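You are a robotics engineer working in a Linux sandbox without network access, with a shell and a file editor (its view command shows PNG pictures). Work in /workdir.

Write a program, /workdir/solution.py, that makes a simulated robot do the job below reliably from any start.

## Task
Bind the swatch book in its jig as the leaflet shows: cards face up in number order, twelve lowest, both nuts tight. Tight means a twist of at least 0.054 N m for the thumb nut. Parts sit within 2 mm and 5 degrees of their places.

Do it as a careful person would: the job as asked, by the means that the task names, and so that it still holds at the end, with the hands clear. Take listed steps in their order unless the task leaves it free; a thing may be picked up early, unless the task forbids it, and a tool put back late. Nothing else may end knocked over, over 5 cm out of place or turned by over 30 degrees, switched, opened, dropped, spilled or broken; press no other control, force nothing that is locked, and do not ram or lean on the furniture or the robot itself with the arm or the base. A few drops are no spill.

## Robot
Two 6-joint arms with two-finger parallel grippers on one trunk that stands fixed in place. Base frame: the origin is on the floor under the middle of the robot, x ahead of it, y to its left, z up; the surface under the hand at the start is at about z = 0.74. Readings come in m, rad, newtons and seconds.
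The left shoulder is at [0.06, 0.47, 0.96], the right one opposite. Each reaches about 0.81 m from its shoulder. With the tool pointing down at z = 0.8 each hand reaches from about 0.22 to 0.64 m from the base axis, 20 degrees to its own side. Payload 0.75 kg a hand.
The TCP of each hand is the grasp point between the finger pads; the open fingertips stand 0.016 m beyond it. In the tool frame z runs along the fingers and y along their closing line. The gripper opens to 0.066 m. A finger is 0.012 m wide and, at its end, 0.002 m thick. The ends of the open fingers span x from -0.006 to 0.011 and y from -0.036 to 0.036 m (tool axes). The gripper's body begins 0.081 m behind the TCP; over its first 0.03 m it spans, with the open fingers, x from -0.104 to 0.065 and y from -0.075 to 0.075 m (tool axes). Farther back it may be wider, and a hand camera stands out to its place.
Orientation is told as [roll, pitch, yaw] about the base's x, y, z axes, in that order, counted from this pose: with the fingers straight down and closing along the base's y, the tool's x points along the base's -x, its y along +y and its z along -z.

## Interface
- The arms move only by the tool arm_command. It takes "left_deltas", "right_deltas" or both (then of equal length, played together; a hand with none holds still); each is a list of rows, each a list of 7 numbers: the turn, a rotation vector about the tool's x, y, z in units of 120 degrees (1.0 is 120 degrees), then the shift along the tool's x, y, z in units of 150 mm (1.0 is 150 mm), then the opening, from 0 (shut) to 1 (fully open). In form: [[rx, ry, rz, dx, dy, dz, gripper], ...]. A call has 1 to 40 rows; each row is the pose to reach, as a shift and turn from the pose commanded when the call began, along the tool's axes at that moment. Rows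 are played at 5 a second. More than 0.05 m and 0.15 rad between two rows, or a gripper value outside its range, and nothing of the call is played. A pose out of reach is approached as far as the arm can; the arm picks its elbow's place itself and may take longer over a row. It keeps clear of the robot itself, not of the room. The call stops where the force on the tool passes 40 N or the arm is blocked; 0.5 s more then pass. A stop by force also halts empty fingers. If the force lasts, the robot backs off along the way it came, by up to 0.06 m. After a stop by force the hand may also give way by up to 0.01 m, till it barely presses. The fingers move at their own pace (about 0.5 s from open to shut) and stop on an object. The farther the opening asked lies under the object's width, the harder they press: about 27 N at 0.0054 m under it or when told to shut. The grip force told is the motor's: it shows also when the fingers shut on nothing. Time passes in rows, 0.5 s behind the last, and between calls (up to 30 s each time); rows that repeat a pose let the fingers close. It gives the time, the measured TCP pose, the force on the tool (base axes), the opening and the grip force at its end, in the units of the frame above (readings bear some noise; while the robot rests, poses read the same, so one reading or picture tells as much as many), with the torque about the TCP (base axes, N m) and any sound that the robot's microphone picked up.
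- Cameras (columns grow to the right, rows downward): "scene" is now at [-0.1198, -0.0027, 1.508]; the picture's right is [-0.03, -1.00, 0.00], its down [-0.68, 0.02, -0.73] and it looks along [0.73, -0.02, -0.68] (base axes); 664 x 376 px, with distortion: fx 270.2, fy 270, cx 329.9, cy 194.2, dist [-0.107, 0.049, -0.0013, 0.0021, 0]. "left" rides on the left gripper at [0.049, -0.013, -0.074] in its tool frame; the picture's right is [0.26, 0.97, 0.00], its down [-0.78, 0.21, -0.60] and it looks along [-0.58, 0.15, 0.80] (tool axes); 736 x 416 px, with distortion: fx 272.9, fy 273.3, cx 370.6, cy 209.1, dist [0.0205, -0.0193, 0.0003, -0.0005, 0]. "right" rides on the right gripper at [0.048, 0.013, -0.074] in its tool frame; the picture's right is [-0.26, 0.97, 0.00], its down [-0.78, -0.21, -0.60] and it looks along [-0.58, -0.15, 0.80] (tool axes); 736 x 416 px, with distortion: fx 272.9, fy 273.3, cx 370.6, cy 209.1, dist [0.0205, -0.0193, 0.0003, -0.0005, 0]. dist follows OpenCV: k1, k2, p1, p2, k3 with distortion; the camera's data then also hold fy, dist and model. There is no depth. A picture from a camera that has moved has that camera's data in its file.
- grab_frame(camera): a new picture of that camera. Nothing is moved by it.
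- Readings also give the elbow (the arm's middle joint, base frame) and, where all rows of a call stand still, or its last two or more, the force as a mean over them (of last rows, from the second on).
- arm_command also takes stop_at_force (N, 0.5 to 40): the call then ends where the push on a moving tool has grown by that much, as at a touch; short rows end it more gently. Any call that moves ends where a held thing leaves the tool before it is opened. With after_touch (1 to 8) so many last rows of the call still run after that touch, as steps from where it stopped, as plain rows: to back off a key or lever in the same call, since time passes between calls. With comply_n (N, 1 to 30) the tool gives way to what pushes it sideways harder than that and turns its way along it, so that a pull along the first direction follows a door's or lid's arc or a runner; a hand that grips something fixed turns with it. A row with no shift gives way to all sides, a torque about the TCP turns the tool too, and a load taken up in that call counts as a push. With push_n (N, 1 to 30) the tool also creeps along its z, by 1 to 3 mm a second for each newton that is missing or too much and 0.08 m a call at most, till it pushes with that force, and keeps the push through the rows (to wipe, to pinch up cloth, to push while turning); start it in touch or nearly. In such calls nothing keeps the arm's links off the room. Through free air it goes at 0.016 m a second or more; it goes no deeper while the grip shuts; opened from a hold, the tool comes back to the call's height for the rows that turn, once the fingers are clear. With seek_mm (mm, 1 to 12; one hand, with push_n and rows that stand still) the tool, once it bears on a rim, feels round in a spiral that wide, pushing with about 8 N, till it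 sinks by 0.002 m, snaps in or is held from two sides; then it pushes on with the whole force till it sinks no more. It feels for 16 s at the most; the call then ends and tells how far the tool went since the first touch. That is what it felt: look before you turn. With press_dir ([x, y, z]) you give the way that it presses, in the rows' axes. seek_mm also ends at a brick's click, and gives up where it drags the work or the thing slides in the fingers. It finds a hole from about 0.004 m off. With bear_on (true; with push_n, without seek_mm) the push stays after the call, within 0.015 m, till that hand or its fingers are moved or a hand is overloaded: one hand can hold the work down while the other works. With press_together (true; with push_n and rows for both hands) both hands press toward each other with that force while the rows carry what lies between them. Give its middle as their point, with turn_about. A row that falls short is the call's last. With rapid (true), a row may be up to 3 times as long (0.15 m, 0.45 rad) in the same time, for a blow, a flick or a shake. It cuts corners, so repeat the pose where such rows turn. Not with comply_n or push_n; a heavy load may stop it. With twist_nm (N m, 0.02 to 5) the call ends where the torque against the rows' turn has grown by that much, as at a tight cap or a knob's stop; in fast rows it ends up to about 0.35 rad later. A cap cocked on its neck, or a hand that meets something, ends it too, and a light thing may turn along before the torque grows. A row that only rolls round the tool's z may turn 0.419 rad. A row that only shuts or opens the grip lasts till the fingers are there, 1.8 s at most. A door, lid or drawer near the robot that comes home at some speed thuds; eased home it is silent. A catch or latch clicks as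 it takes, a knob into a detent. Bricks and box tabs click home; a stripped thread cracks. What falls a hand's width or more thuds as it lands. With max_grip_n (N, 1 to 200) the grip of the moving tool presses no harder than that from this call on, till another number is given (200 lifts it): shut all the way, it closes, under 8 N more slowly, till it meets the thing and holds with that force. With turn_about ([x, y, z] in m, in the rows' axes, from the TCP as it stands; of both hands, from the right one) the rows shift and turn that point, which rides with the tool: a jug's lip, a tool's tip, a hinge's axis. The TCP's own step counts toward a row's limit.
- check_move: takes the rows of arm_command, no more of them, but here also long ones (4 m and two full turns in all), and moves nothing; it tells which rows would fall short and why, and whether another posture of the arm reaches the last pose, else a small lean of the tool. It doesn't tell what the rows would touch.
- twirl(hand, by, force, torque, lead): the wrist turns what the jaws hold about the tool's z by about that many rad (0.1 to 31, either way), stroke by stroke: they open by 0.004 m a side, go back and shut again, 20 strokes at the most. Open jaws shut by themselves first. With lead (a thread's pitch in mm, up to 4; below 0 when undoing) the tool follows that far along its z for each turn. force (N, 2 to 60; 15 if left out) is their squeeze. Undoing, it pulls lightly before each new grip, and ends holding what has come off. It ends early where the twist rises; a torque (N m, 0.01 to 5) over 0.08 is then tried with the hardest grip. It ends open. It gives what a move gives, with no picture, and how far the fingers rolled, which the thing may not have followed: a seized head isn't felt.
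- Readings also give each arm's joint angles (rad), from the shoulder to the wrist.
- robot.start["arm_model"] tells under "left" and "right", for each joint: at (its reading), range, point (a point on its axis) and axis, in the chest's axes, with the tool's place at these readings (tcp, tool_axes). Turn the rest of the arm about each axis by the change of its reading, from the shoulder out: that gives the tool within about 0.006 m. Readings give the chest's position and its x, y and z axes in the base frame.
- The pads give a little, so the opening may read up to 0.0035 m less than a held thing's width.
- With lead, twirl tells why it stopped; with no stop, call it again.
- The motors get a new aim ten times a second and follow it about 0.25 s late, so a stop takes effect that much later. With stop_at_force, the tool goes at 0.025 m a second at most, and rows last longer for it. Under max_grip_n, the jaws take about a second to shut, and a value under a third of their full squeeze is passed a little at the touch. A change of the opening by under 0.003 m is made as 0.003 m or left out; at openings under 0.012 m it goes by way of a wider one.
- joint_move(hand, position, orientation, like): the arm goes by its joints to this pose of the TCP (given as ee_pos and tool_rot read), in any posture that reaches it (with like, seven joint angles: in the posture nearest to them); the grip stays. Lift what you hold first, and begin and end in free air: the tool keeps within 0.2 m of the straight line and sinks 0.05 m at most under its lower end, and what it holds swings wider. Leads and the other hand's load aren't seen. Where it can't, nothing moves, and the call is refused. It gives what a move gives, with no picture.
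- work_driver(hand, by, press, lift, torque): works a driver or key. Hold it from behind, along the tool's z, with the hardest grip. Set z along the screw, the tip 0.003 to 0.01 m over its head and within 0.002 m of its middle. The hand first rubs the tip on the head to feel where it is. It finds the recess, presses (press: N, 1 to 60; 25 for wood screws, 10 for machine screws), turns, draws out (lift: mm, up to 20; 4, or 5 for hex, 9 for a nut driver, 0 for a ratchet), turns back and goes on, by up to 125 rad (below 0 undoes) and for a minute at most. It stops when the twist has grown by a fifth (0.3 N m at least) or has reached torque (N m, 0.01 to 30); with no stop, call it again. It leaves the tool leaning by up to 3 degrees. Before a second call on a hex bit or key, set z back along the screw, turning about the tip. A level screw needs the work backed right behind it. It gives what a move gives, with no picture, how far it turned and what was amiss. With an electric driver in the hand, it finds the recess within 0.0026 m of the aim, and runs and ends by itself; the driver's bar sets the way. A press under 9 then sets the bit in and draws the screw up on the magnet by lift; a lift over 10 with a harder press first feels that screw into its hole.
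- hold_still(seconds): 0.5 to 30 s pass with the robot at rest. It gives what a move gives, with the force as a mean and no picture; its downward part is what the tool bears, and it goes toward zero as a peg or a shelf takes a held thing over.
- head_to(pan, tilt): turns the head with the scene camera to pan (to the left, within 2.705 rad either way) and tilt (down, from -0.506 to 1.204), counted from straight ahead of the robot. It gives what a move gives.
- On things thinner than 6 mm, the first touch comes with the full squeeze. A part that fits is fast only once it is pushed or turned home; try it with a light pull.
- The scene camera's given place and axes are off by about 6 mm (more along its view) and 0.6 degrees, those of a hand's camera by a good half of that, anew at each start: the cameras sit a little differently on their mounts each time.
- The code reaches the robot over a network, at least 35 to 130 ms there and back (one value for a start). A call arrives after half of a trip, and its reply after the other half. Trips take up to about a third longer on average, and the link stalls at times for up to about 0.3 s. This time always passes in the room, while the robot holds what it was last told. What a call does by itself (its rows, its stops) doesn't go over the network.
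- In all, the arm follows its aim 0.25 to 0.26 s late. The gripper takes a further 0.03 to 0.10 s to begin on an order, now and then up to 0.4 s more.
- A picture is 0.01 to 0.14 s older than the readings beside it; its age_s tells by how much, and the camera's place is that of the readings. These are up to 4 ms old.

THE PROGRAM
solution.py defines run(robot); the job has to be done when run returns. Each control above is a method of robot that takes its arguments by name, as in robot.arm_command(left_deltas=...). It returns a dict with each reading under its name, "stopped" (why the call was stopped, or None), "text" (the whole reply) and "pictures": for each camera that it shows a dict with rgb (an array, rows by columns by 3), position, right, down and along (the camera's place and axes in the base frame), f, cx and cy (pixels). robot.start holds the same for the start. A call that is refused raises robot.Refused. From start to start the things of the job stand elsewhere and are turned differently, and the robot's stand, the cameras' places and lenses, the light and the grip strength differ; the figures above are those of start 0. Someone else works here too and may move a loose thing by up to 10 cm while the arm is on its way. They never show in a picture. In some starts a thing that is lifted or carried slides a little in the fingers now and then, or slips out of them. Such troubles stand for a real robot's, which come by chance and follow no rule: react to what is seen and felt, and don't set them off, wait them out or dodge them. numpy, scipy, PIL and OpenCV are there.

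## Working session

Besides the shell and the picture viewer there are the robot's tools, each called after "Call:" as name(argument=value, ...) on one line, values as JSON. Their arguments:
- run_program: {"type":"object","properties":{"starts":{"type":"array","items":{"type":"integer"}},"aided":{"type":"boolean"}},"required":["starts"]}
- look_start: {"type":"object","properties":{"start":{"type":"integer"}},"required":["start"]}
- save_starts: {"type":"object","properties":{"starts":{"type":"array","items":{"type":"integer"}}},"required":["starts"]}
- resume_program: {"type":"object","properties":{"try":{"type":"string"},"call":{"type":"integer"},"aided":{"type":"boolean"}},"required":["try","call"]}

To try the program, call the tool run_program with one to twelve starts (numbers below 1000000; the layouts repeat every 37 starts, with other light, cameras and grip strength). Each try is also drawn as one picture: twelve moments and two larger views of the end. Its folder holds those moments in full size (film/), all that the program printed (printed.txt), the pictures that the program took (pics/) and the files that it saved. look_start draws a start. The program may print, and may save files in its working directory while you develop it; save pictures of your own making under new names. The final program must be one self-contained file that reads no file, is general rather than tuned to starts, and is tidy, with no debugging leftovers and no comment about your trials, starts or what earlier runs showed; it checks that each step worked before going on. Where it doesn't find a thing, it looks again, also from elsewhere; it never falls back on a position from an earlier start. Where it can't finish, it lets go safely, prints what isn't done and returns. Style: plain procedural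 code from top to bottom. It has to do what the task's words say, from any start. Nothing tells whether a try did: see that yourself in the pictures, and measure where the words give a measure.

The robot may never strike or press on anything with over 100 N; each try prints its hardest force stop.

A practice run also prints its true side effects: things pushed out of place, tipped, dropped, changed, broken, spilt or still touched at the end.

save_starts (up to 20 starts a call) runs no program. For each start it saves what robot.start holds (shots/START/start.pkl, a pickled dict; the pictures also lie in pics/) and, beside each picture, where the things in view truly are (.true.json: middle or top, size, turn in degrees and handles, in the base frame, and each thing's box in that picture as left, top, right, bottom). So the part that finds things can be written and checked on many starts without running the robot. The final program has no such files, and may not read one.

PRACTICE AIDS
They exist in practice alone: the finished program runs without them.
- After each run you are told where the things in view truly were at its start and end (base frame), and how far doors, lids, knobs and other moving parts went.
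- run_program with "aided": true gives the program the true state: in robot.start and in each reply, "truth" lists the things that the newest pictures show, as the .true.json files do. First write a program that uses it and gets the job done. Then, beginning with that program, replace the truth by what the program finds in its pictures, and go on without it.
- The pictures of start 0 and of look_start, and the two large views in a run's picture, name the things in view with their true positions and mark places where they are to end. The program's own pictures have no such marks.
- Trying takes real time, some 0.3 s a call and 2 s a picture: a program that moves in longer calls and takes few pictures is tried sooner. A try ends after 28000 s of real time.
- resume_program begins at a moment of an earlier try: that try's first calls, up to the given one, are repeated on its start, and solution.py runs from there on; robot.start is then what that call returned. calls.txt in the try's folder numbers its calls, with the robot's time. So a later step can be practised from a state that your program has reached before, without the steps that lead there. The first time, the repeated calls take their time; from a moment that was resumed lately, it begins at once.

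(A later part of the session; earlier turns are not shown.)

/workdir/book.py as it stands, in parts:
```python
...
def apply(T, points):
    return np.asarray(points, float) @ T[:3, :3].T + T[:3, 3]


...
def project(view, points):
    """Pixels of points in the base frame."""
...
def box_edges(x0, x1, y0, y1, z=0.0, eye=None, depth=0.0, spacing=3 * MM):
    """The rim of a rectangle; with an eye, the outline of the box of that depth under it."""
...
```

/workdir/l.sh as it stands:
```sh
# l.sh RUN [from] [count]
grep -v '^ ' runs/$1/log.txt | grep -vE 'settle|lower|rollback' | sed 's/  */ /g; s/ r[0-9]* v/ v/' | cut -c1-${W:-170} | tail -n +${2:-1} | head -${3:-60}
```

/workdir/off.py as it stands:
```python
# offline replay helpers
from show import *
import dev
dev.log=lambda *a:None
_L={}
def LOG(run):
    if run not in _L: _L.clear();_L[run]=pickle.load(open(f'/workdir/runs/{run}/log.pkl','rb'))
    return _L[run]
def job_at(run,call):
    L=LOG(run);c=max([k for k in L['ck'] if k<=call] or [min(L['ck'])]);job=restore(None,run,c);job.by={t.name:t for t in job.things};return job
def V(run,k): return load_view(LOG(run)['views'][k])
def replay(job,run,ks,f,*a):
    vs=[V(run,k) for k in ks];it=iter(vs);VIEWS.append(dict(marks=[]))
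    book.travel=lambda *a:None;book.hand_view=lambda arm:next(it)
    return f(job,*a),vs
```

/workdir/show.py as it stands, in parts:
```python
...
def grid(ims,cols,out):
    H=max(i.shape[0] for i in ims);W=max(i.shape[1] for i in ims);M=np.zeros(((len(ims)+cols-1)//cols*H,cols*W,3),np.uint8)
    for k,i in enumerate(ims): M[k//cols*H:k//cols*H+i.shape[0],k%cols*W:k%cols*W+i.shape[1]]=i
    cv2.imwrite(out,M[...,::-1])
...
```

View /workdir/pics/m.png

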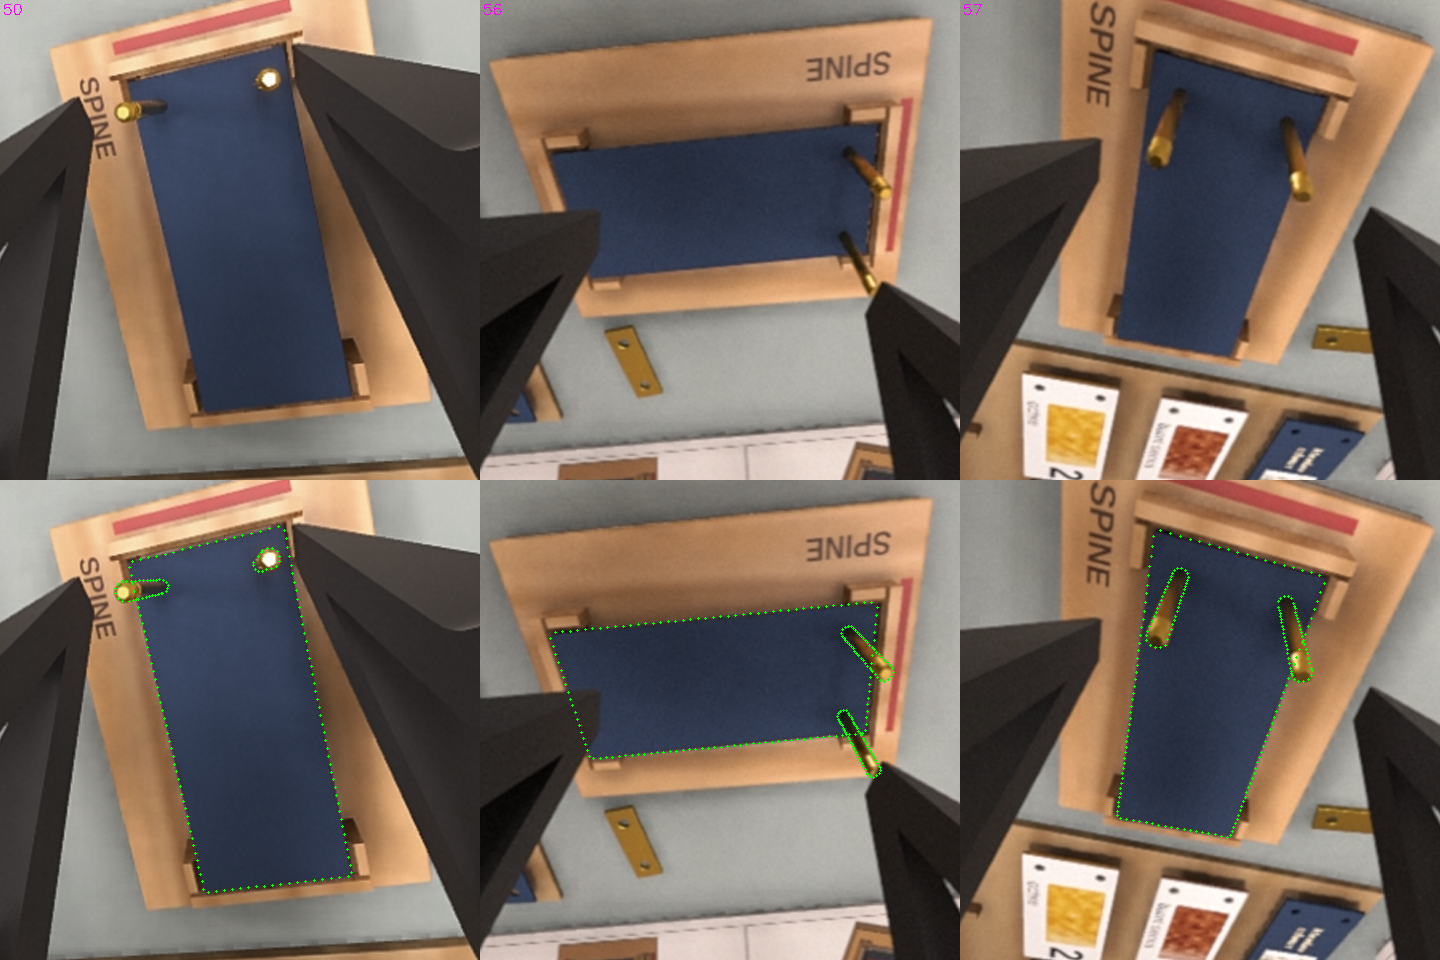

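```bash
cd /workdir; python - <<'E'
from off import *
ims=[]
for run,k,J in(('032_start54',23,None),('032_start54',24,None),('032_start58',77,None),('032_start58',78,None),('032_start58',79,None),('032_start58',80,None)):
    v=V(run,k);T=V(run,24 if '54' in run else 78).marks[-1][1]
    u=project(v,apply(T,(-.06,0,.012))).round().astype(int);r=60;u=np.clip(u,r,(736-r,416-r))
    im=cv2.resize(v.rgb[u[1]-r:u[1]+r,u[0]-r:u[0]+r].astype(np.uint8),None,fx=3.6,fy=3.6,interpolation=cv2.INTER_CUBIC);ims.append(im)
grid(ims,3,'pics/m.png')
E
```

```text
(no output)
```

View /workdir/pics/m.png

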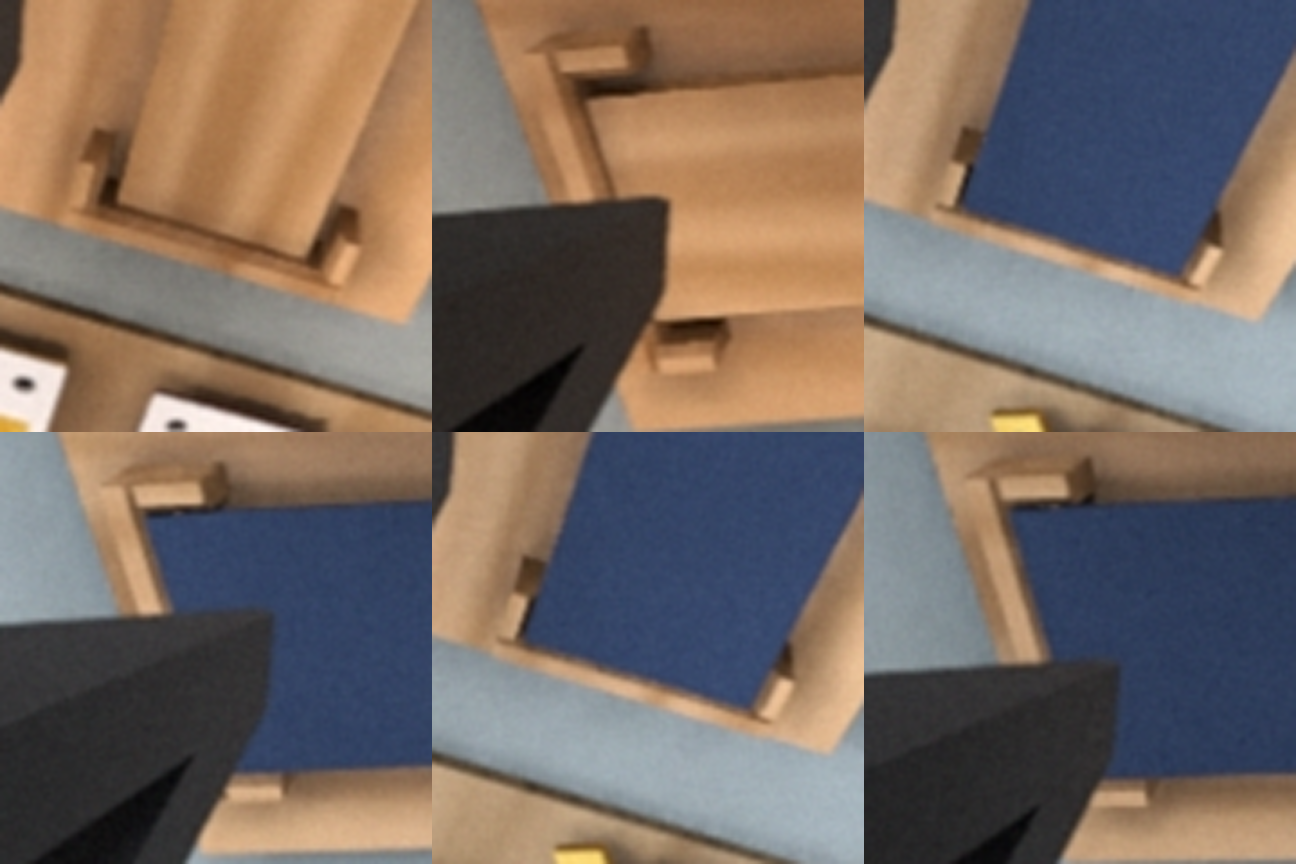

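```bash
cd /workdir; grep -h "sight back cover True" runs/0{17,25,32}*/log.txt | grep -E " (29|3[0-3])\.[0-9]* *\] y" | sed 's/.*\] y/y/' | awk '{print $2}' | head -0; grep -h -A0 "sight back cover True" runs/0{17,25,32}*/log.txt | sed 's/  */ /g' | grep -E "5[56]\.\] y" | sed -E 's/.* (t[0-9.]+) d .* (t[0-9]+).*/\1 \2/' | tr '\n' ';'; echo; grep -n "TROUBLE\|FAILED\|FOUND\|CHECKPOINT [^u]" runs/032_start47/log.txt | sed 's/  */ /g; s/ r[0-9]* v/ v/' | cut -c1-120 | head -40
```

```text
t0.2 t0;t0.5 t0;t0.4 t0;t0.6 t0;t0.3 t0;t0.3 t0;t0.3 t0;t0.6 t0;t0.3 t0;t0.3 t0;t0.3 t0;t1.7 t2;t1.8 t2;t0.3 t0;t0.5 t0;t1.7 t1;t1.5 t1;t0.4 t0;t0.7 t0;
11:[103 202s v49] CHECKPOINT found real 205s
12:[103 202s v49] FOUND back cover [ 734.46 -311.63 3.89] y-109.5 t0.1 true [ 738. -319. 27.] y-110.0 t0
13:[103 202s v49] FOUND spine bar [ 356.17 -242.09 9.9 ] y141.6 t7.8 true [ 360. -247. 7.] y141.0 t12
14:[103 202s v49] FOUND first nut [ 429.62 -440.32 9.64] y-0.0 t0.1 
15:[103 202s v49] FOUND second nut [ 354.02 -334.84 10.02] y-0.0 t0.0 
21:[124 242s v53] CHECKPOINT drawn real 234s
45:[182 333s v64] CHECKPOINT back cover real 320s
48:[183 340s v64] TROUBLE stopped in row 12 (right hand): the held thing left the tool; trying again
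72:[244 432s v79] TROUBLE the fingers have missed the right board; trying again
79:[267 478s v85] TROUBLE the fingers have missed the right board; trying again
86:[291 526s v91] TROUBLE the fingers have missed the right board; trying again
93:[313 572s v97] TROUBLE the fingers have missed the right board; trying again
100:[336 618s v103] FAILED the fingers have missed the right board
103:[341 631s v104] TROUBLE there is no way to take the spine bar; trying again
113:[373 698s v112] CHECKPOINT spine bar real 642s
122:[391 722s v116] CHECKPOINT first nut real 671s
133:[413 748s v121] TROUBLE the second nut does not lie where it was put; trying again
141:[435 796s v130] TROUBLE the second nut is not where it was; trying again
148:[453 833s v137] FAILED the second nut is not where it was
156:[481 892s v145] CHECKPOINT jig real 806s
```

```bash
cd /workdir; grep -n "TROUBLE\|FAILED\|FOUND\|CHECKPOINT [^u]" runs/032_start45/log.txt | sed 's/  */ /g; s/ r[0-9]* v/ v/' | cut -c1-120 | head -40
```

```text
10:[100 201s v48] CHECKPOINT found real 202s
11:[100 201s v48] FOUND back cover [ 507.34 -569.85 13.3 ] y-103.3 t13.6 true [ 508. -574. 39.] y-103.0 t13
12:[100 201s v48] FOUND spine bar [317.12 -74.57 4.12] y158.0 t0.0 true [317. -74. 2.] y-22.0 t0
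13:[100 201s v48] FOUND first nut [ 342.73 -130.31 9.89] y0.0 t0.1 
14:[100 201s v48] FOUND second nut [ 252.84 -531.68 15.88] y-0.0 t0.1 
20:[113 221s v50] TROUBLE stopped in row 11 (right hand): the held thing left the tool; trying again
39:[165 291s v62] TROUBLE the first nut does not lie where it was put; trying again
46:[181 324s v69] TROUBLE the first nut is not where it was; trying again
71:[374 759s v159] TROUBLE not found: first nut; trying again
87:[473 963s v206] TROUBLE the first nut is not where it was; trying again
109:[647 1334s v287] TROUBLE the first nut is not where it was; trying again
116:[663 1368s v294] TROUBLE the first nut is not where it was; trying again
124:[687 1413s v300] CHECKPOINT drawn real 1211s
136:[711 1449s v305] CHECKPOINT back cover real 1246s
141:[715 1480s v307] TROUBLE the first nut is not where it was; trying again
173:[940 1982s v409] TROUBLE not found: first nut; trying again
201:[1152 2463s v505] TROUBLE not found: first nut; trying again
230:[1368 2963s v603] TROUBLE not found: first nut; trying again
257:[1568 3420s v697] TROUBLE not found: first nut; trying again
265:[1587 3464s v706] TROUBLE the card 10 is not where it was; trying again
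283:[1745 3800s v779] TROUBLE the card 10 is not where it was; trying again
300:[1877 4079s v841] TROUBLE the card 10 is not where it was; trying again
315:[2026 4387s v911] FAILED not found: card 10
318:[2029 4403s v912] TROUBLE the card 10 is not where it was; trying again
329:[2089 4537s v940] TROUBLE the card 10 is not where it was; trying again
340:[2149 4670s v968] TROUBLE the card 10 is not where it was; trying again
356:[2300 4981s v1040] TROUBLE not found: card 10; trying again
367:[2359 5114s v1068] TROUBLE the card 10 is not where it was; trying again
382:[2483 5383s v1126] TROUBLE the card 10 is not where it was; trying again
387:[2497 5414s v1132] TROUBLE there is no way to take the card 10; trying again
402:[2644 5725s v1202] TROUBLE not found: card 10; trying again
419:[2798 6042s v1276] TROUBLE not found: card 10; trying again
429:[2859 6165s v1305] TROUBLE there is no way to take the card 10; trying again
445:[3008 6479s v1377] TROUBLE not found: card 10; trying again
458:[3129 6732s v1434] TROUBLE there is no way to take the card 10; trying again
463:[3141 6765s v1440] TROUBLE there is no way to take the card 5; trying again
468:[3153 6821s v1446] TROUBLE there is no way to take the card 5; trying again
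473:[3165 6877s v1452] FAILED there is no way to take the card 5
476:[3167 6911s v1453] TROUBLE the spine bar is not where it was; trying again
483:[3183 6942s v1460] TROUBLE the spine bar is not where it was; trying again
```

```bash
cd /workdir; sed -n '15,46p' runs/032_start45/log.txt | sed 's/  */ /g; s/ r[0-9]* v/ v/' | cut -c1-130; echo; sed -n '122,141p' runs/032_start47/log.txt | sed 's/  */ /g; s/ r[0-9]* v/ v/' | cut -c1-130;  CROP=200,40,560,300 python show.py 032_start47 4 1 120 121 126 127 128 129 130 136
```

```text
[100 201s v48] TAKE spine bar right cost0.8 lean5 at [ 0. 0. -3.59] w18 o32
[102 206s v49] sight spine bar True s0.96/0.96/0.90 [317.45 -74.65 3.59] y158.2 t0.0 d [ 0.34 -0.08 -0.53] true [317. -74. 2.] y-2
[109 215s v49] lower 2 [1.21 1.86 2.09]
[112 217s v50] inhand s0.88/0.82/0.63 d [-1.25 -0.33 0.39] [ 0.34 -0.27 -0.33] open 17.0 F22.7
[113 221s v50] ADRIFT right move travel [ 314.57 -218.26 41.98] y-158.2 t4.3 stopped in row 11 (right hand): the held thing left t
[113 221s v50] TROUBLE stopped in row 11 (right hand): the held thing left the tool; trying again
[113 221s v50] CHECKPOINT upset real 221s
[122 232s v52] close jig 1.00 s1.00/1.00/0.58 [ 434.82 -140.97 18.19] y89.9 t0.2 true [ 435. -140. 17.] y90.0 t0
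[126 240s v54] close spine bar 0.96 s0.96/0.96/0.75 [ 308.37 -188.84 4.22] y123.1 t0.0 true [ 308. -188. 2.] y-57.0 t0
[126 240s v54] TAKE spine bar right cost0.8 lean5 at [ 0. 0. -3.59] w18 o32
[128 246s v55] sight spine bar True s1.00/1.00/1.00 [ 308.37 -189.31 3.91] y123.3 t0.0 d [-0. -0.47 -0.31] true [ 308. -188. 2.] y
[137 257s v55] lower 2 [-1.32 0.97 1.98]
[140 259s v56] inhand s0.91/0.91/0.61 d [-1.39 -0.25 1.1 ] [ 0.17 -1.3 0.16] open 17.0 F22.0
[142 262s v57] inhand s0.95/0.95/0.61 d [-0.05 -0.17 0.38] [ 0.17 -0.08 -0.46] open 17.0 F22.3
[145 266s v57] lower 1 [0.35 0.69 0.29]
[148 269s v58] sight spine bar True s0.92/0.92/0.87 [ 306.71 -287.18 9.67] y89.5 t0.0 d [-0.7 0.36 -0.33] true [ 307. -287. 8.] y-
[148 269s v58] TAKE first nut right cost0.0 lean0 at [-0.77 -0.64 -7.5 ] w14 o28
[150 273s v59] sight first nut True s0.97/0.97/1.00 [ 342.43 -130.49 9.64] y0.0 t0.1 d [-0.3 -0.18 -0.26] 
[153 277s v59] settle 2 calls [-0.39 0.1 -0.54]
[154 279s v59] lower 1 [-0.7 -1.25 -0.17]
[157 282s v60] inhand s0.88/0.82/0.42 d [-0.74 0.03 -0.03] [ 0.01 0. -0. ] open 14.1 F12.9
[159 284s v61] inhand s0.68/0.62/0.42 d [ 0.25 0.01 -0.03] [ 0. -0.06 -0. ] open 14.1 F12.2
[162 288s v61] lower 1 [-0.13 0.4 0.4 ]
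[165 291s v62] sight first nut False s0.28/0.28/1.00 [ 321.48 -288.99 19.67] y-0.2 t0.0 d [0. 0. 0.] 
[165 291s v62] TROUBLE the first nut does not lie where it was put; trying again
[165 291s v62] CHECKPOINT upset real 289s
[171 301s v64] close jig 0.98 s0.98/0.98/0.68 [ 434.92 -140.89 18.02] y89.9 t0.2 true [ 435. -140. 17.] y90.0 t0
[175 311s v66] close first nut 0.00 s0.36/0.45/0.99 [ 0.32 -0.29 0.76] 
[179 320s v68] close first nut 0.78 s0.78/0.78/0.90 [ 431.84 -353.74 27.03] y0.0 t0.0 
[179 320s v68] TAKE first nut right cost0.0 lean0 at [-0.94 -0.34 -7.5 ] w14 o28
[181 324s v69] sight first nut False s0.42/0.56/0.49 [ 431.84 -353.74 27.03] y0.0 t0.0 d [0. 0. 0.] 
[181 324s v69] TROUBLE the first nut is not where it was; trying again

[391 722s v116] CHECKPOINT first nut real 671s
[391 722s v116] TAKE second nut right cost0.0 lean0 at [-0.77 -0.64 -7.5 ] w14 o28
[393 725s v117] sight second nut True s0.83/0.83/1.00 [ 389.05 -253.23 15.84] y-0.0 t0.0 d [12.43 -1.5 -0.23] 
[393 725s v117] TAKE second nut right cost0.1 lean0 at [-0.5 -0.87 -7.5 ] w14 o28
[395 728s v118] sight second nut True s0.89/0.89/1.00 [ 388.81 -253.51 15.73] y0.0 t0.0 d [-0.24 -0.28 -0.11] 
[400 734s v118] settle 4 calls [0.05 0.59 1.54]
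[401 736s v118] lower 1 [0.58 1.26 0.44]
[404 739s v119] inhand s0.88/0.88/0.43 d [-1.45 -0.01 0.64] [-0.02 0.06 0. ] open 14.1 F15.1
[406 740s v120] inhand s0.86/0.86/0.43 d [-0.15 -0.08 0.2 ] [0.01 0.07 0. ] open 14.1 F14.4
[410 746s v120] lower 2 [0.8 0.61 2.23]
[413 748s v121] sight second nut False s0.30/0.30/0.48 [ 378.61 -307.69 16. ] y0.0 t0.0 d [0. 0. 0.] 
[413 748s v121] TROUBLE the second nut does not lie where it was put; trying again
[413 748s v121] CHECKPOINT upset real 698s
[420 763s v123] close back cover 0.00 s0.00/0.03/0.96 [0.44 0.02 0.77] true [ 367. -162. 34.] y-151.0 t98
[424 771s v125] close back cover 0.00 s0.17/0.21/0.71 [0.44 0.02 0.77] true [ 367. -162. 34.] y-151.0 t98
[429 782s v127] close second nut 0.00 s0.42/0.50/1.00 [ 0.38 -0.31 0.76] 
[433 791s v129] close second nut 0.82 s0.82/0.82/1.00 [ 491.09 -348.47 26.52] y-0.0 t0.0 
[433 791s v129] TAKE second nut right cost0.0 lean0 at [-1. 0. -7.5] w14 o28
[435 796s v130] sight second nut False s0.03/0.49/1.00 [ 491.09 -348.47 26.52] y-0.0 t0.0 d [0. 0. 0.] 
[435 796s v130] TROUBLE the second nut is not where it was; trying again
```

View /workdir/pics/m.png

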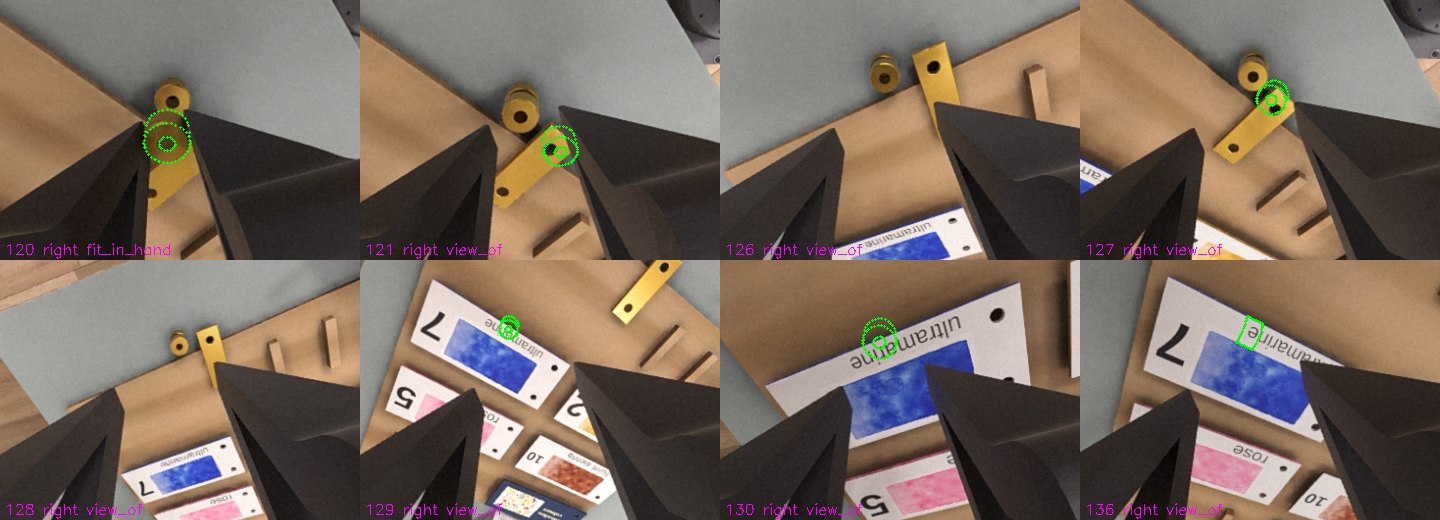

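```bash
cd /workdir; sed -n '46,73p;100,122p' runs/032_start47/log.txt | grep -v "settle\|inhand" | sed 's/  */ /g; s/ r[0-9]* v/ v/' | cut -c1-135; grep -i "board\|side eff\|pushed" runs/032_start47/printed.txt | head
```

```text
[182 333s v64] TAKE spine bar right cost0.8 lean5 at [ 0. 0. -3.59] w18 o32
[183 340s v64] ADRIFT right move travel [406.93 -27.46 128.55] y144.5 t25.1 stopped in row 12 (right hand): the held thing left the too
[183 340s v64] TROUBLE stopped in row 12 (right hand): the held thing left the tool; trying again
[183 340s v64] CHECKPOINT upset real 332s
[188 351s v66] close back cover 0.00 s0.00/0.01/0.97 [0.44 0.02 0.77] true [ 368. -167. 39.] y-155.0 t99
[192 359s v68] close back cover 0.00 s0.11/0.15/0.73 [0.44 0.02 0.77] true [ 368. -167. 39.] y-155.0 t99
[199 371s v70] close spine bar 0.85 s0.91/0.97/1.00 [ 359.66 -275.89 9.87] y104.6 t9.1 true [ 364. -280. 6.] y103.0 t8
[199 371s v70] TAKE spine bar right cost2.0 lean5 at [ 0. -10. -3.59] w18 o32
[201 377s v71] sight spine bar True s0.86/0.91/1.00 [ 360.37 -275.27 8.01] y104.2 t6.5 d [ 0.71 0.62 -1.85] true [ 364. -280. 6.] y103.
[206 384s v71] lower 2 [1.56 0.1 2.12]
[214 392s v73] lower 1 [-0.39 -0.9 0.26]
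[217 394s v74] sight spine bar True s0.99/0.99/0.93 [ 392.3 -280.44 9.84] y91.8 t0.0 d [ 0.13 0.39 -0.16] true [ 396. -285. 8.] y92.0 t
[217 394s v74] TAKE second nut right cost0.0 lean0 at [-1. 0. -7.5] w14 o28
[219 397s v75] sight second nut True s0.94/0.94/1.00 [ 360.6 -335.71 9.91] y0.0 t0.0 d [ 6.58 -0.88 -0.11] 
[219 397s v75] TAKE second nut right cost1.4 lean0 at [-0.94 -0.34 -4.5 ] w14 o28
[221 403s v76] sight second nut True s0.95/0.95/1.00 [ 360.54 -335.52 9.99] y0.0 t0.0 d [-0.06 0.19 0.08] 
[224 408s v76] lower 1 [-0.01 -0.17 0.41]
[234 418s v78] lower 2 [-0.65 -0.06 -1.1 ]
[237 420s v79] sight second nut True s0.96/0.96/1.00 [ 376.62 -251.73 16.08] y0.1 t0.0 d [-0.82 -0.24 0.08] 
[237 420s v79] TAKE right board right cost1.7 lean15 at [ -30. -123. 3.22] w8 o26
[243 431s v79] lower 2 [2.26 0.49 7.07]
[244 432s v79] TROUBLE the fingers have missed the right board; trying again
[244 432s v79] CHECKPOINT upset real 423s
[336 618s v103] FAILED the fingers have missed the right board
[338 620s v103] TAKE spine bar right cost7.4 lean45 at [ 0. 0. -0.68] w18 o32
[341 631s v104] sight spine bar True s0.87/0.93/0.75 [ 400.58 -280.31 7.95] y93.1 t1.3 d [ 8.28 0.12 -1.89] true [ 408. -286. 8.] y93.0
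[341 631s v104] TROUBLE there is no way to take the spine bar; trying again
[341 631s v104] CHECKPOINT upset real 586s
[348 654s v106] close back cover 0.00 s0.00/0.04/0.96 [0.44 0.02 0.77] true [ 367. -162. 34.] y-151.0 t98
[352 662s v108] close back cover 0.00 s0.13/0.16/0.72 [0.44 0.02 0.77] true [ 367. -162. 34.] y-151.0 t98
[357 672s v110] close spine bar 0.95 s0.95/0.95/1.00 [ 404.14 -281.6 10.64] y93.0 t2.5 true [ 408. -286. 8.] y93.0 t0
[357 672s v110] TAKE spine bar right cost6.6 lean45 at [ 0. 0. -0.68] w18 o32
[359 677s v111] sight spine bar True s0.82/0.79/0.78 [ 404.79 -281.87 10.54] y91.6 t2.5 d [ 0.65 -0.27 -0.1 ] true [ 408. -286. 8.] y93
[363 684s v111] lower 2 [5.77 0.53 3.99]
[371 695s v112] lower 2 [0.54 1.96 0.72]
[373 698s v112] CHECKPOINT spine bar real 642s
[373 698s v112] TAKE first nut right cost0.0 lean0 at [-1. 0. -7.5] w14 o28
[375 702s v113] sight first nut True s0.98/0.98/1.00 [ 429.94 -441.75 9.58] y-0.0 t0.1 d [ 0.33 -1.43 -0.05] 
[380 709s v113] lower 2 [0.71 0.32 4.81]
[388 719s v115] lower 1 [-0.68 -0.44 -1.16]
[391 722s v116] sight first nut True s0.73/0.91/1.00 [ 378.42 -307.33 5.74] y-0.0 t0.0 d [ 1.26 1.38 -10.26] 
[391 722s v116] CHECKPOINT first nut real 671s
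the fingers have missed the right board; trying again
the fingers have missed the right board; trying again
the fingers have missed the right board; trying again
the fingers have missed the right board; trying again
DONE ['the fingers have missed the right board', 'the second nut is not where it was']
```

```bash
cd /workdir; cat > bo.py <<'E'
from off import *
run=sys.argv[1];job=job_at(run,int(sys.argv[2]));ims=[]
for k in map(int,sys.argv[3:]):
    v=V(run,k);im=v.rgb.astype(np.uint8).copy()
    for b in job.boards:
        for z,box in b.shape.tops:
            for u in project(v,apply(b.T,box_edges(*box,z=z)[:,:3])): cv2.circle(im,tuple(u.round().astype(int)),1,(255,0,255),-1)
    cv2.putText(im,str(k),(4,410),0,.6,(0,255,0),2);ims.append(im)
grid(ims,2,'pics/m.png')
E
python bo.py 032_start47 244 19 32 84 85
```

```text
(no output)
```

View /workdir/pics/m.png

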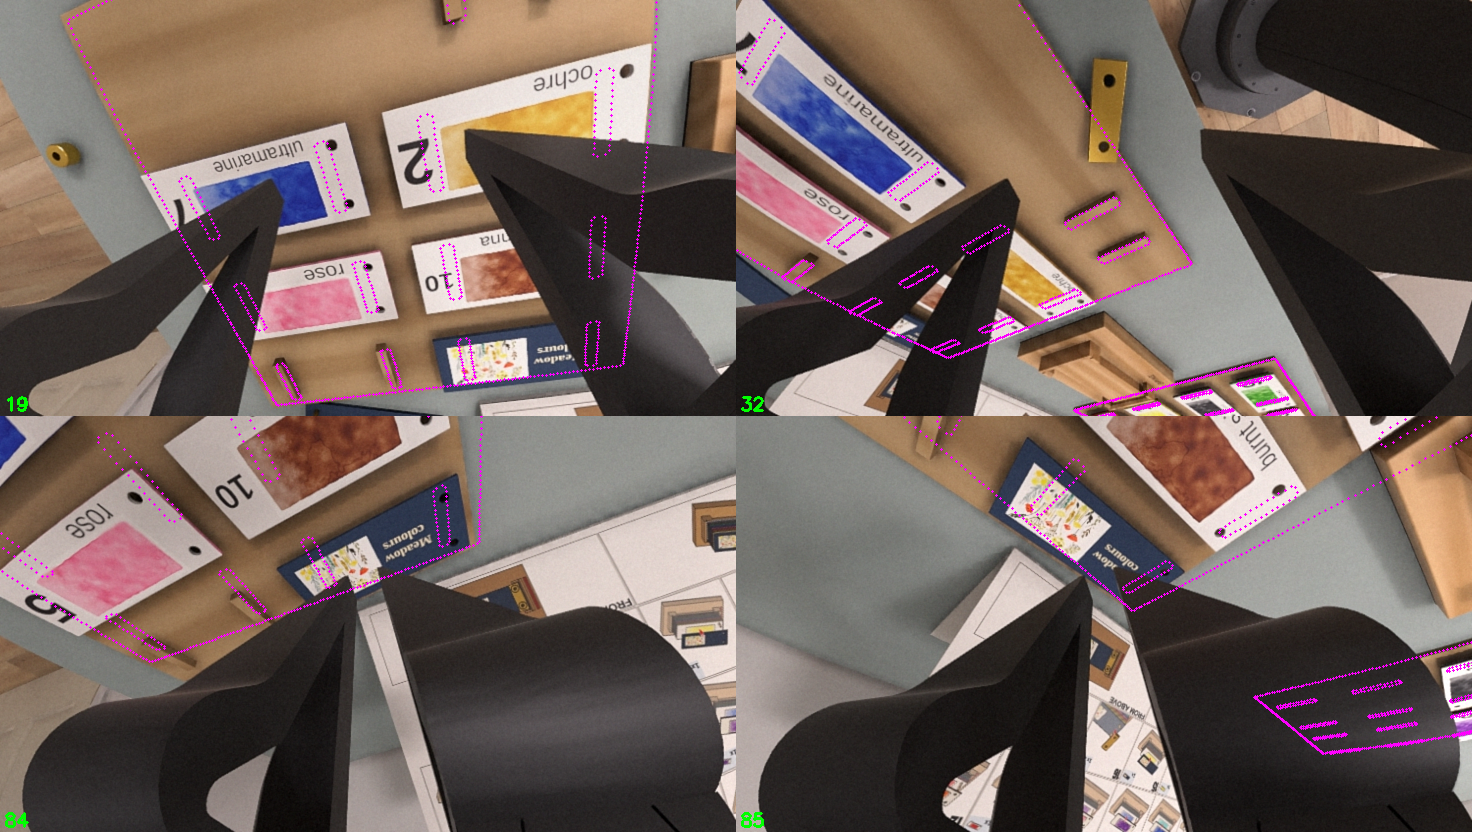

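```bash
cd /workdir; grep -n "TAKE\|card 10\|lower" runs/032_start45/log.txt | sed -n '14,48p' | sed 's/  */ /g; s/ r[0-9]* v/ v/' | cut -c1-190; CROP=100,0,640,416 python show.py 032_start45 3 0.8 703 705 706 710 712 779
```

```text
121:[677 1394s v298] lower 1 [ 0.24 -0.39 0.43]
125:[687 1413s v300] TAKE back cover right cost1.0 lean0 at [54. 0. 16.] w41 o63
127:[692 1423s v301] lower 1 [ 0.69 -0.61 0.23]
132:[706 1445s v303] lower 2 [-0.19 -0.72 -1.28]
134:[708 1446s v304] lower 1 [-0.09 -0.68 -0.18]
137:[711 1449s v305] TAKE first nut right cost1.1 lean20 at [ 0. 0. -10.89] w14 o28
139:[713 1459s v306] TAKE first nut right cost3.1 lean0 at [ 0. 0. -10.] w10 o20
261:[1581 3448s v703] close card 10 0.00 s0.29/0.29/0.97 [ 0.46 -0.36 0.76] true [ 461. -361. 15.] y85.0 t0
262:[1585 3456s v705] close card 10 0.94 s0.94/0.94/0.63 [ 447.05 -508.13 19.82] y85.6 t0.1 true [ 461. -361. 15.] y85.0 t0
263:[1585 3456s v705] TAKE card 10 right cost2.3 lean0 at [25. 0. -3.] w56 o66
264:[1587 3464s v706] sight card 10 False s0.03/1.00/1.00 [ 447.05 -508.13 19.82] y85.6 t0.1 d [0. 0. 0.] true [ 461. -361. 15.] y85.0 t0 [0.87 0.53 0.65]
265:[1587 3464s v706] TROUBLE the card 10 is not where it was; trying again
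269:[1601 3495s v712] close card 10 0.00 s0.36/0.38/0.84 [ 0.45 -0.51 0.76] true [ 461. -361. 15.] y85.0 t0
270:[1605 3504s v714] close card 10 0.00 s0.68/0.79/0.38 [ 0.45 -0.51 0.76] true [ 461. -361. 15.] y85.0 t0
271:[1615 3522s v719] close card 10 0.00 s0.00/0.91/0.71 [ 0.36 -0.5 0.76] true [ 461. -361. 15.] y85.0 t0
272:[1627 3544s v725] close card 10 0.00 s0.00/0.99/0.98 [ 0.45 -0.51 0.76] true [ 461. -361. 15.] y85.0 t0
273:[1645 3580s v733] close card 10 0.00 s0.00/1.00/0.71 [ 0.38 -0.37 0.76] true [ 461. -361. 15.] y85.0 t0
274:[1673 3633s v746] close card 10 0.00 s0.14/0.14/0.74 [ 0.45 -0.41 0.75] true [ 461. -361. 15.] y85.0 t0
275:[1690 3669s v754] close card 10 0.00 s0.24/0.24/0.97 [0.55 0.08 0.76] true [ 461. -361. 15.] y85.0 t0
276:[1698 3692s v757] close card 10 0.80 s0.80/0.80/0.45 [ 446.3 -505.56 19.65] y85.9 t0.1 true [ 461. -361. 15.] y85.0 t0
277:[1710 3724s v762] close card 10 0.00 s0.23/0.23/0.86 [0.54 0.23 0.76] true [ 461. -361. 15.] y85.0 t0
278:[1718 3742s v766] close card 10 0.00 s0.10/0.10/0.90 [0.78 0.06 0.74] true [ 461. -361. 15.] y85.0 t0
279:[1724 3756s v769] close card 10 0.00 s0.22/0.22/0.87 [0.54 0.24 0.76] true [ 461. -361. 15.] y85.0 t0
280:[1732 3773s v773] close card 10 0.00 s0.18/0.18/0.98 [0.38 0.22 0.76] true [ 461. -361. 15.] y85.0 t0
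281:[1742 3790s v778] TAKE card 10 right cost2.3 lean0 at [25. 0. -3.] w56 o66
282:[1745 3800s v779] sight card 10 False s0.03/1.00/1.00 [ 446.3 -505.56 19.65] y85.9 t0.1 d [0. 0. 0.] true [ 461. -361. 15.] y85.0 t0 [0.86 0.52 0.63]
283:[1745 3800s v779] TROUBLE the card 10 is not where it was; trying again
287:[1759 3831s v785] close card 10 0.00 s0.35/0.37/0.88 [ 0.45 -0.51 0.76] true [ 461. -361. 15.] y85.0 t0
288:[1763 3840s v787] close card 10 0.00 s0.71/0.77/0.41 [ 0.45 -0.51 0.76] true [ 461. -361. 15.] y85.0 t0
289:[1773 3858s v792] close card 10 0.00 s0.00/1.00/0.71 [ 0.36 -0.5 0.76] true [ 461. -361. 15.] y85.0 t0
290:[1779 3868s v795] close card 10 0.00 s0.29/0.29/0.91 [ 0.34 -0.35 0.76] true [ 461. -361. 15.] y85.0 t0
291:[1789 3888s v800] close card 10 0.00 s0.00/1.00/0.99 [ 0.45 -0.51 0.76] true [ 461. -361. 15.] y85.0 t0
292:[1808 3926s v809] close card 10 0.00 s0.24/0.24/0.99 [0.56 0.08 0.75] true [ 461. -361. 15.] y85.0 t0
293:[1833 3971s v821] close card 10 0.00 s0.14/0.14/0.66 [ 0.45 -0.41 0.75] true [ 461. -361. 15.] y85.0 t0
294:[1843 3990s v826] close card 10 0.00 s0.00/0.99/0.62 [ 0.38 -0.36 0.76] true [ 461. -361. 15.] y85.0 t0
```

View /workdir/pics/m.png

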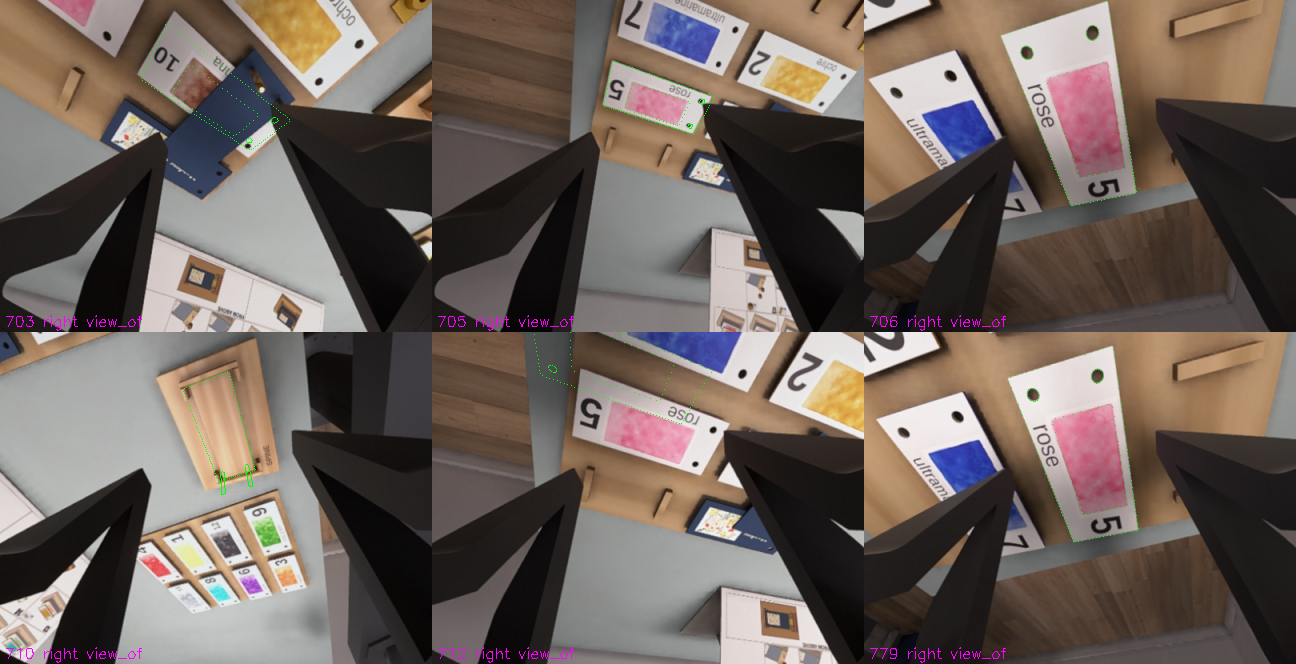

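```bash
cd /workdir; grep -h "TROUBLE" runs/0{17,25}*/log.txt | sed 's/.*TROUBLE //; s/[0-9]\+/N/g' | sort | uniq -c | sort -rn | head; grep -H "^\[.*sight .* True" runs/0{17,25,32}*/log.txt | sed 's/  */ /g' | awk -F'd \\[' '{split($2,a," "); d=sqrt(a[1]^2+a[2]^2); if(d>9) print $0}' | sed 's/runs.//; s/.log.txt//; s/ r[0-9]* v/ v/' | cut -c1-170 | head -20; cat dry2.py
```

```text
      8 the fingers have missed the card N
      5 the left arm stopped: stopped in row N (left hand): the held thing left the tool; the commanded pose is now the measured one
      4 the right arm stopped: stopped in row N (right hand): the held thing left the tool; the commanded pose is now the measured one
      4 the posts are not where they were
      3 the jig is not where it was; trying again
      3 the hand does not show the first nut as it should; trying again
      2 there is no way to take the spine bar
      2 there is no way to take the card N
      2 the hand does not show the spine bar as it should
      2 the first nut sits askew in the fingers; trying again
025_start27:[791 1176s v176] sight first nut True s0.72/0.72/0.92 [431.68 54.54 60.96] y1.8 t29.4 d [ 10.09 -6.6 -18.32] 
032_start41:[318 616s v125] sight second nut True s0.87/0.87/1.00 [ 296.32 -115.15 15.96] y0.0 t0.0 d [ 2.43 -11.84 1.41] 
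032_start45:[713 1459s v306] sight first nut True s0.77/0.73/0.48 LYING [ 419.58 -340.54 20.99] y75.6 t0.0 d [-21.21 8.58 -11.01] 
032_start45:[3845 8420s v1752] sight second nut True s0.72/0.89/1.00 [ 271.72 -528.23 7.7 ] y-0.1 t5.4 d [13.93 -2.42 -8.66] 
032_start47:[393 725s v117] sight second nut True s0.83/0.83/1.00 [ 389.05 -253.23 15.84] y-0.0 t0.0 d [12.43 -1.5 -0.23] 
032_start54:[106 215s v48] sight jig True s0.97/0.97/0.54 [393.44 3.92 18.73] y89.2 t0.1 d [ -3.98 -15.11 1.23] true [385. 10. 17.] y90.0 t0 
032_start54:[144 277s v59] sight jig True s0.92/0.92/0.63 [398.2 17.82 17.72] y91.0 t0.2 d [ 4.76 13.9 -1.01] true [385. 10. 17.] y90.0 t0 
from dry import *
from dev import desc
for s in map(int,sys.argv[1:]):
    job=true_job(s,np.random.default_rng(s));EV.clear();p=None
    try:
        persist(job,job.jig,book.draw_jig,attempts=2)
        for p in job.parts: persist(job,p,book.fit_part,p,attempts=2)
    except Trouble as e:
        t=next(t for t in job.things if str(e).endswith(t.name));o=grasps(job,t)
        st=[strain(g.arm,t.T@g.hand,HOVER) for g in o];ok=[g for g in o if weigh_pickup(job,t,g)<np.inf]
        print(s,t.name,desc(t.T),'opts',len(o),'reach',np.isfinite(st).sum(),'room',len(ok),[(g.arm.side[0],round(np.degrees(tilt_of(g.hand))),g.firm) for g in ok[:3]],'jig',desc(job.jig.T),'boards',[np.round(b.T[:2,3],3).tolist() for b in job.boards])
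        print('   near:',[(x.name,np.round((x.T-t.T)[:3,3]*1e3).tolist()) for x in job.parts if x is not t and norm((x.T-t.T)[:2,3])<.075])
```

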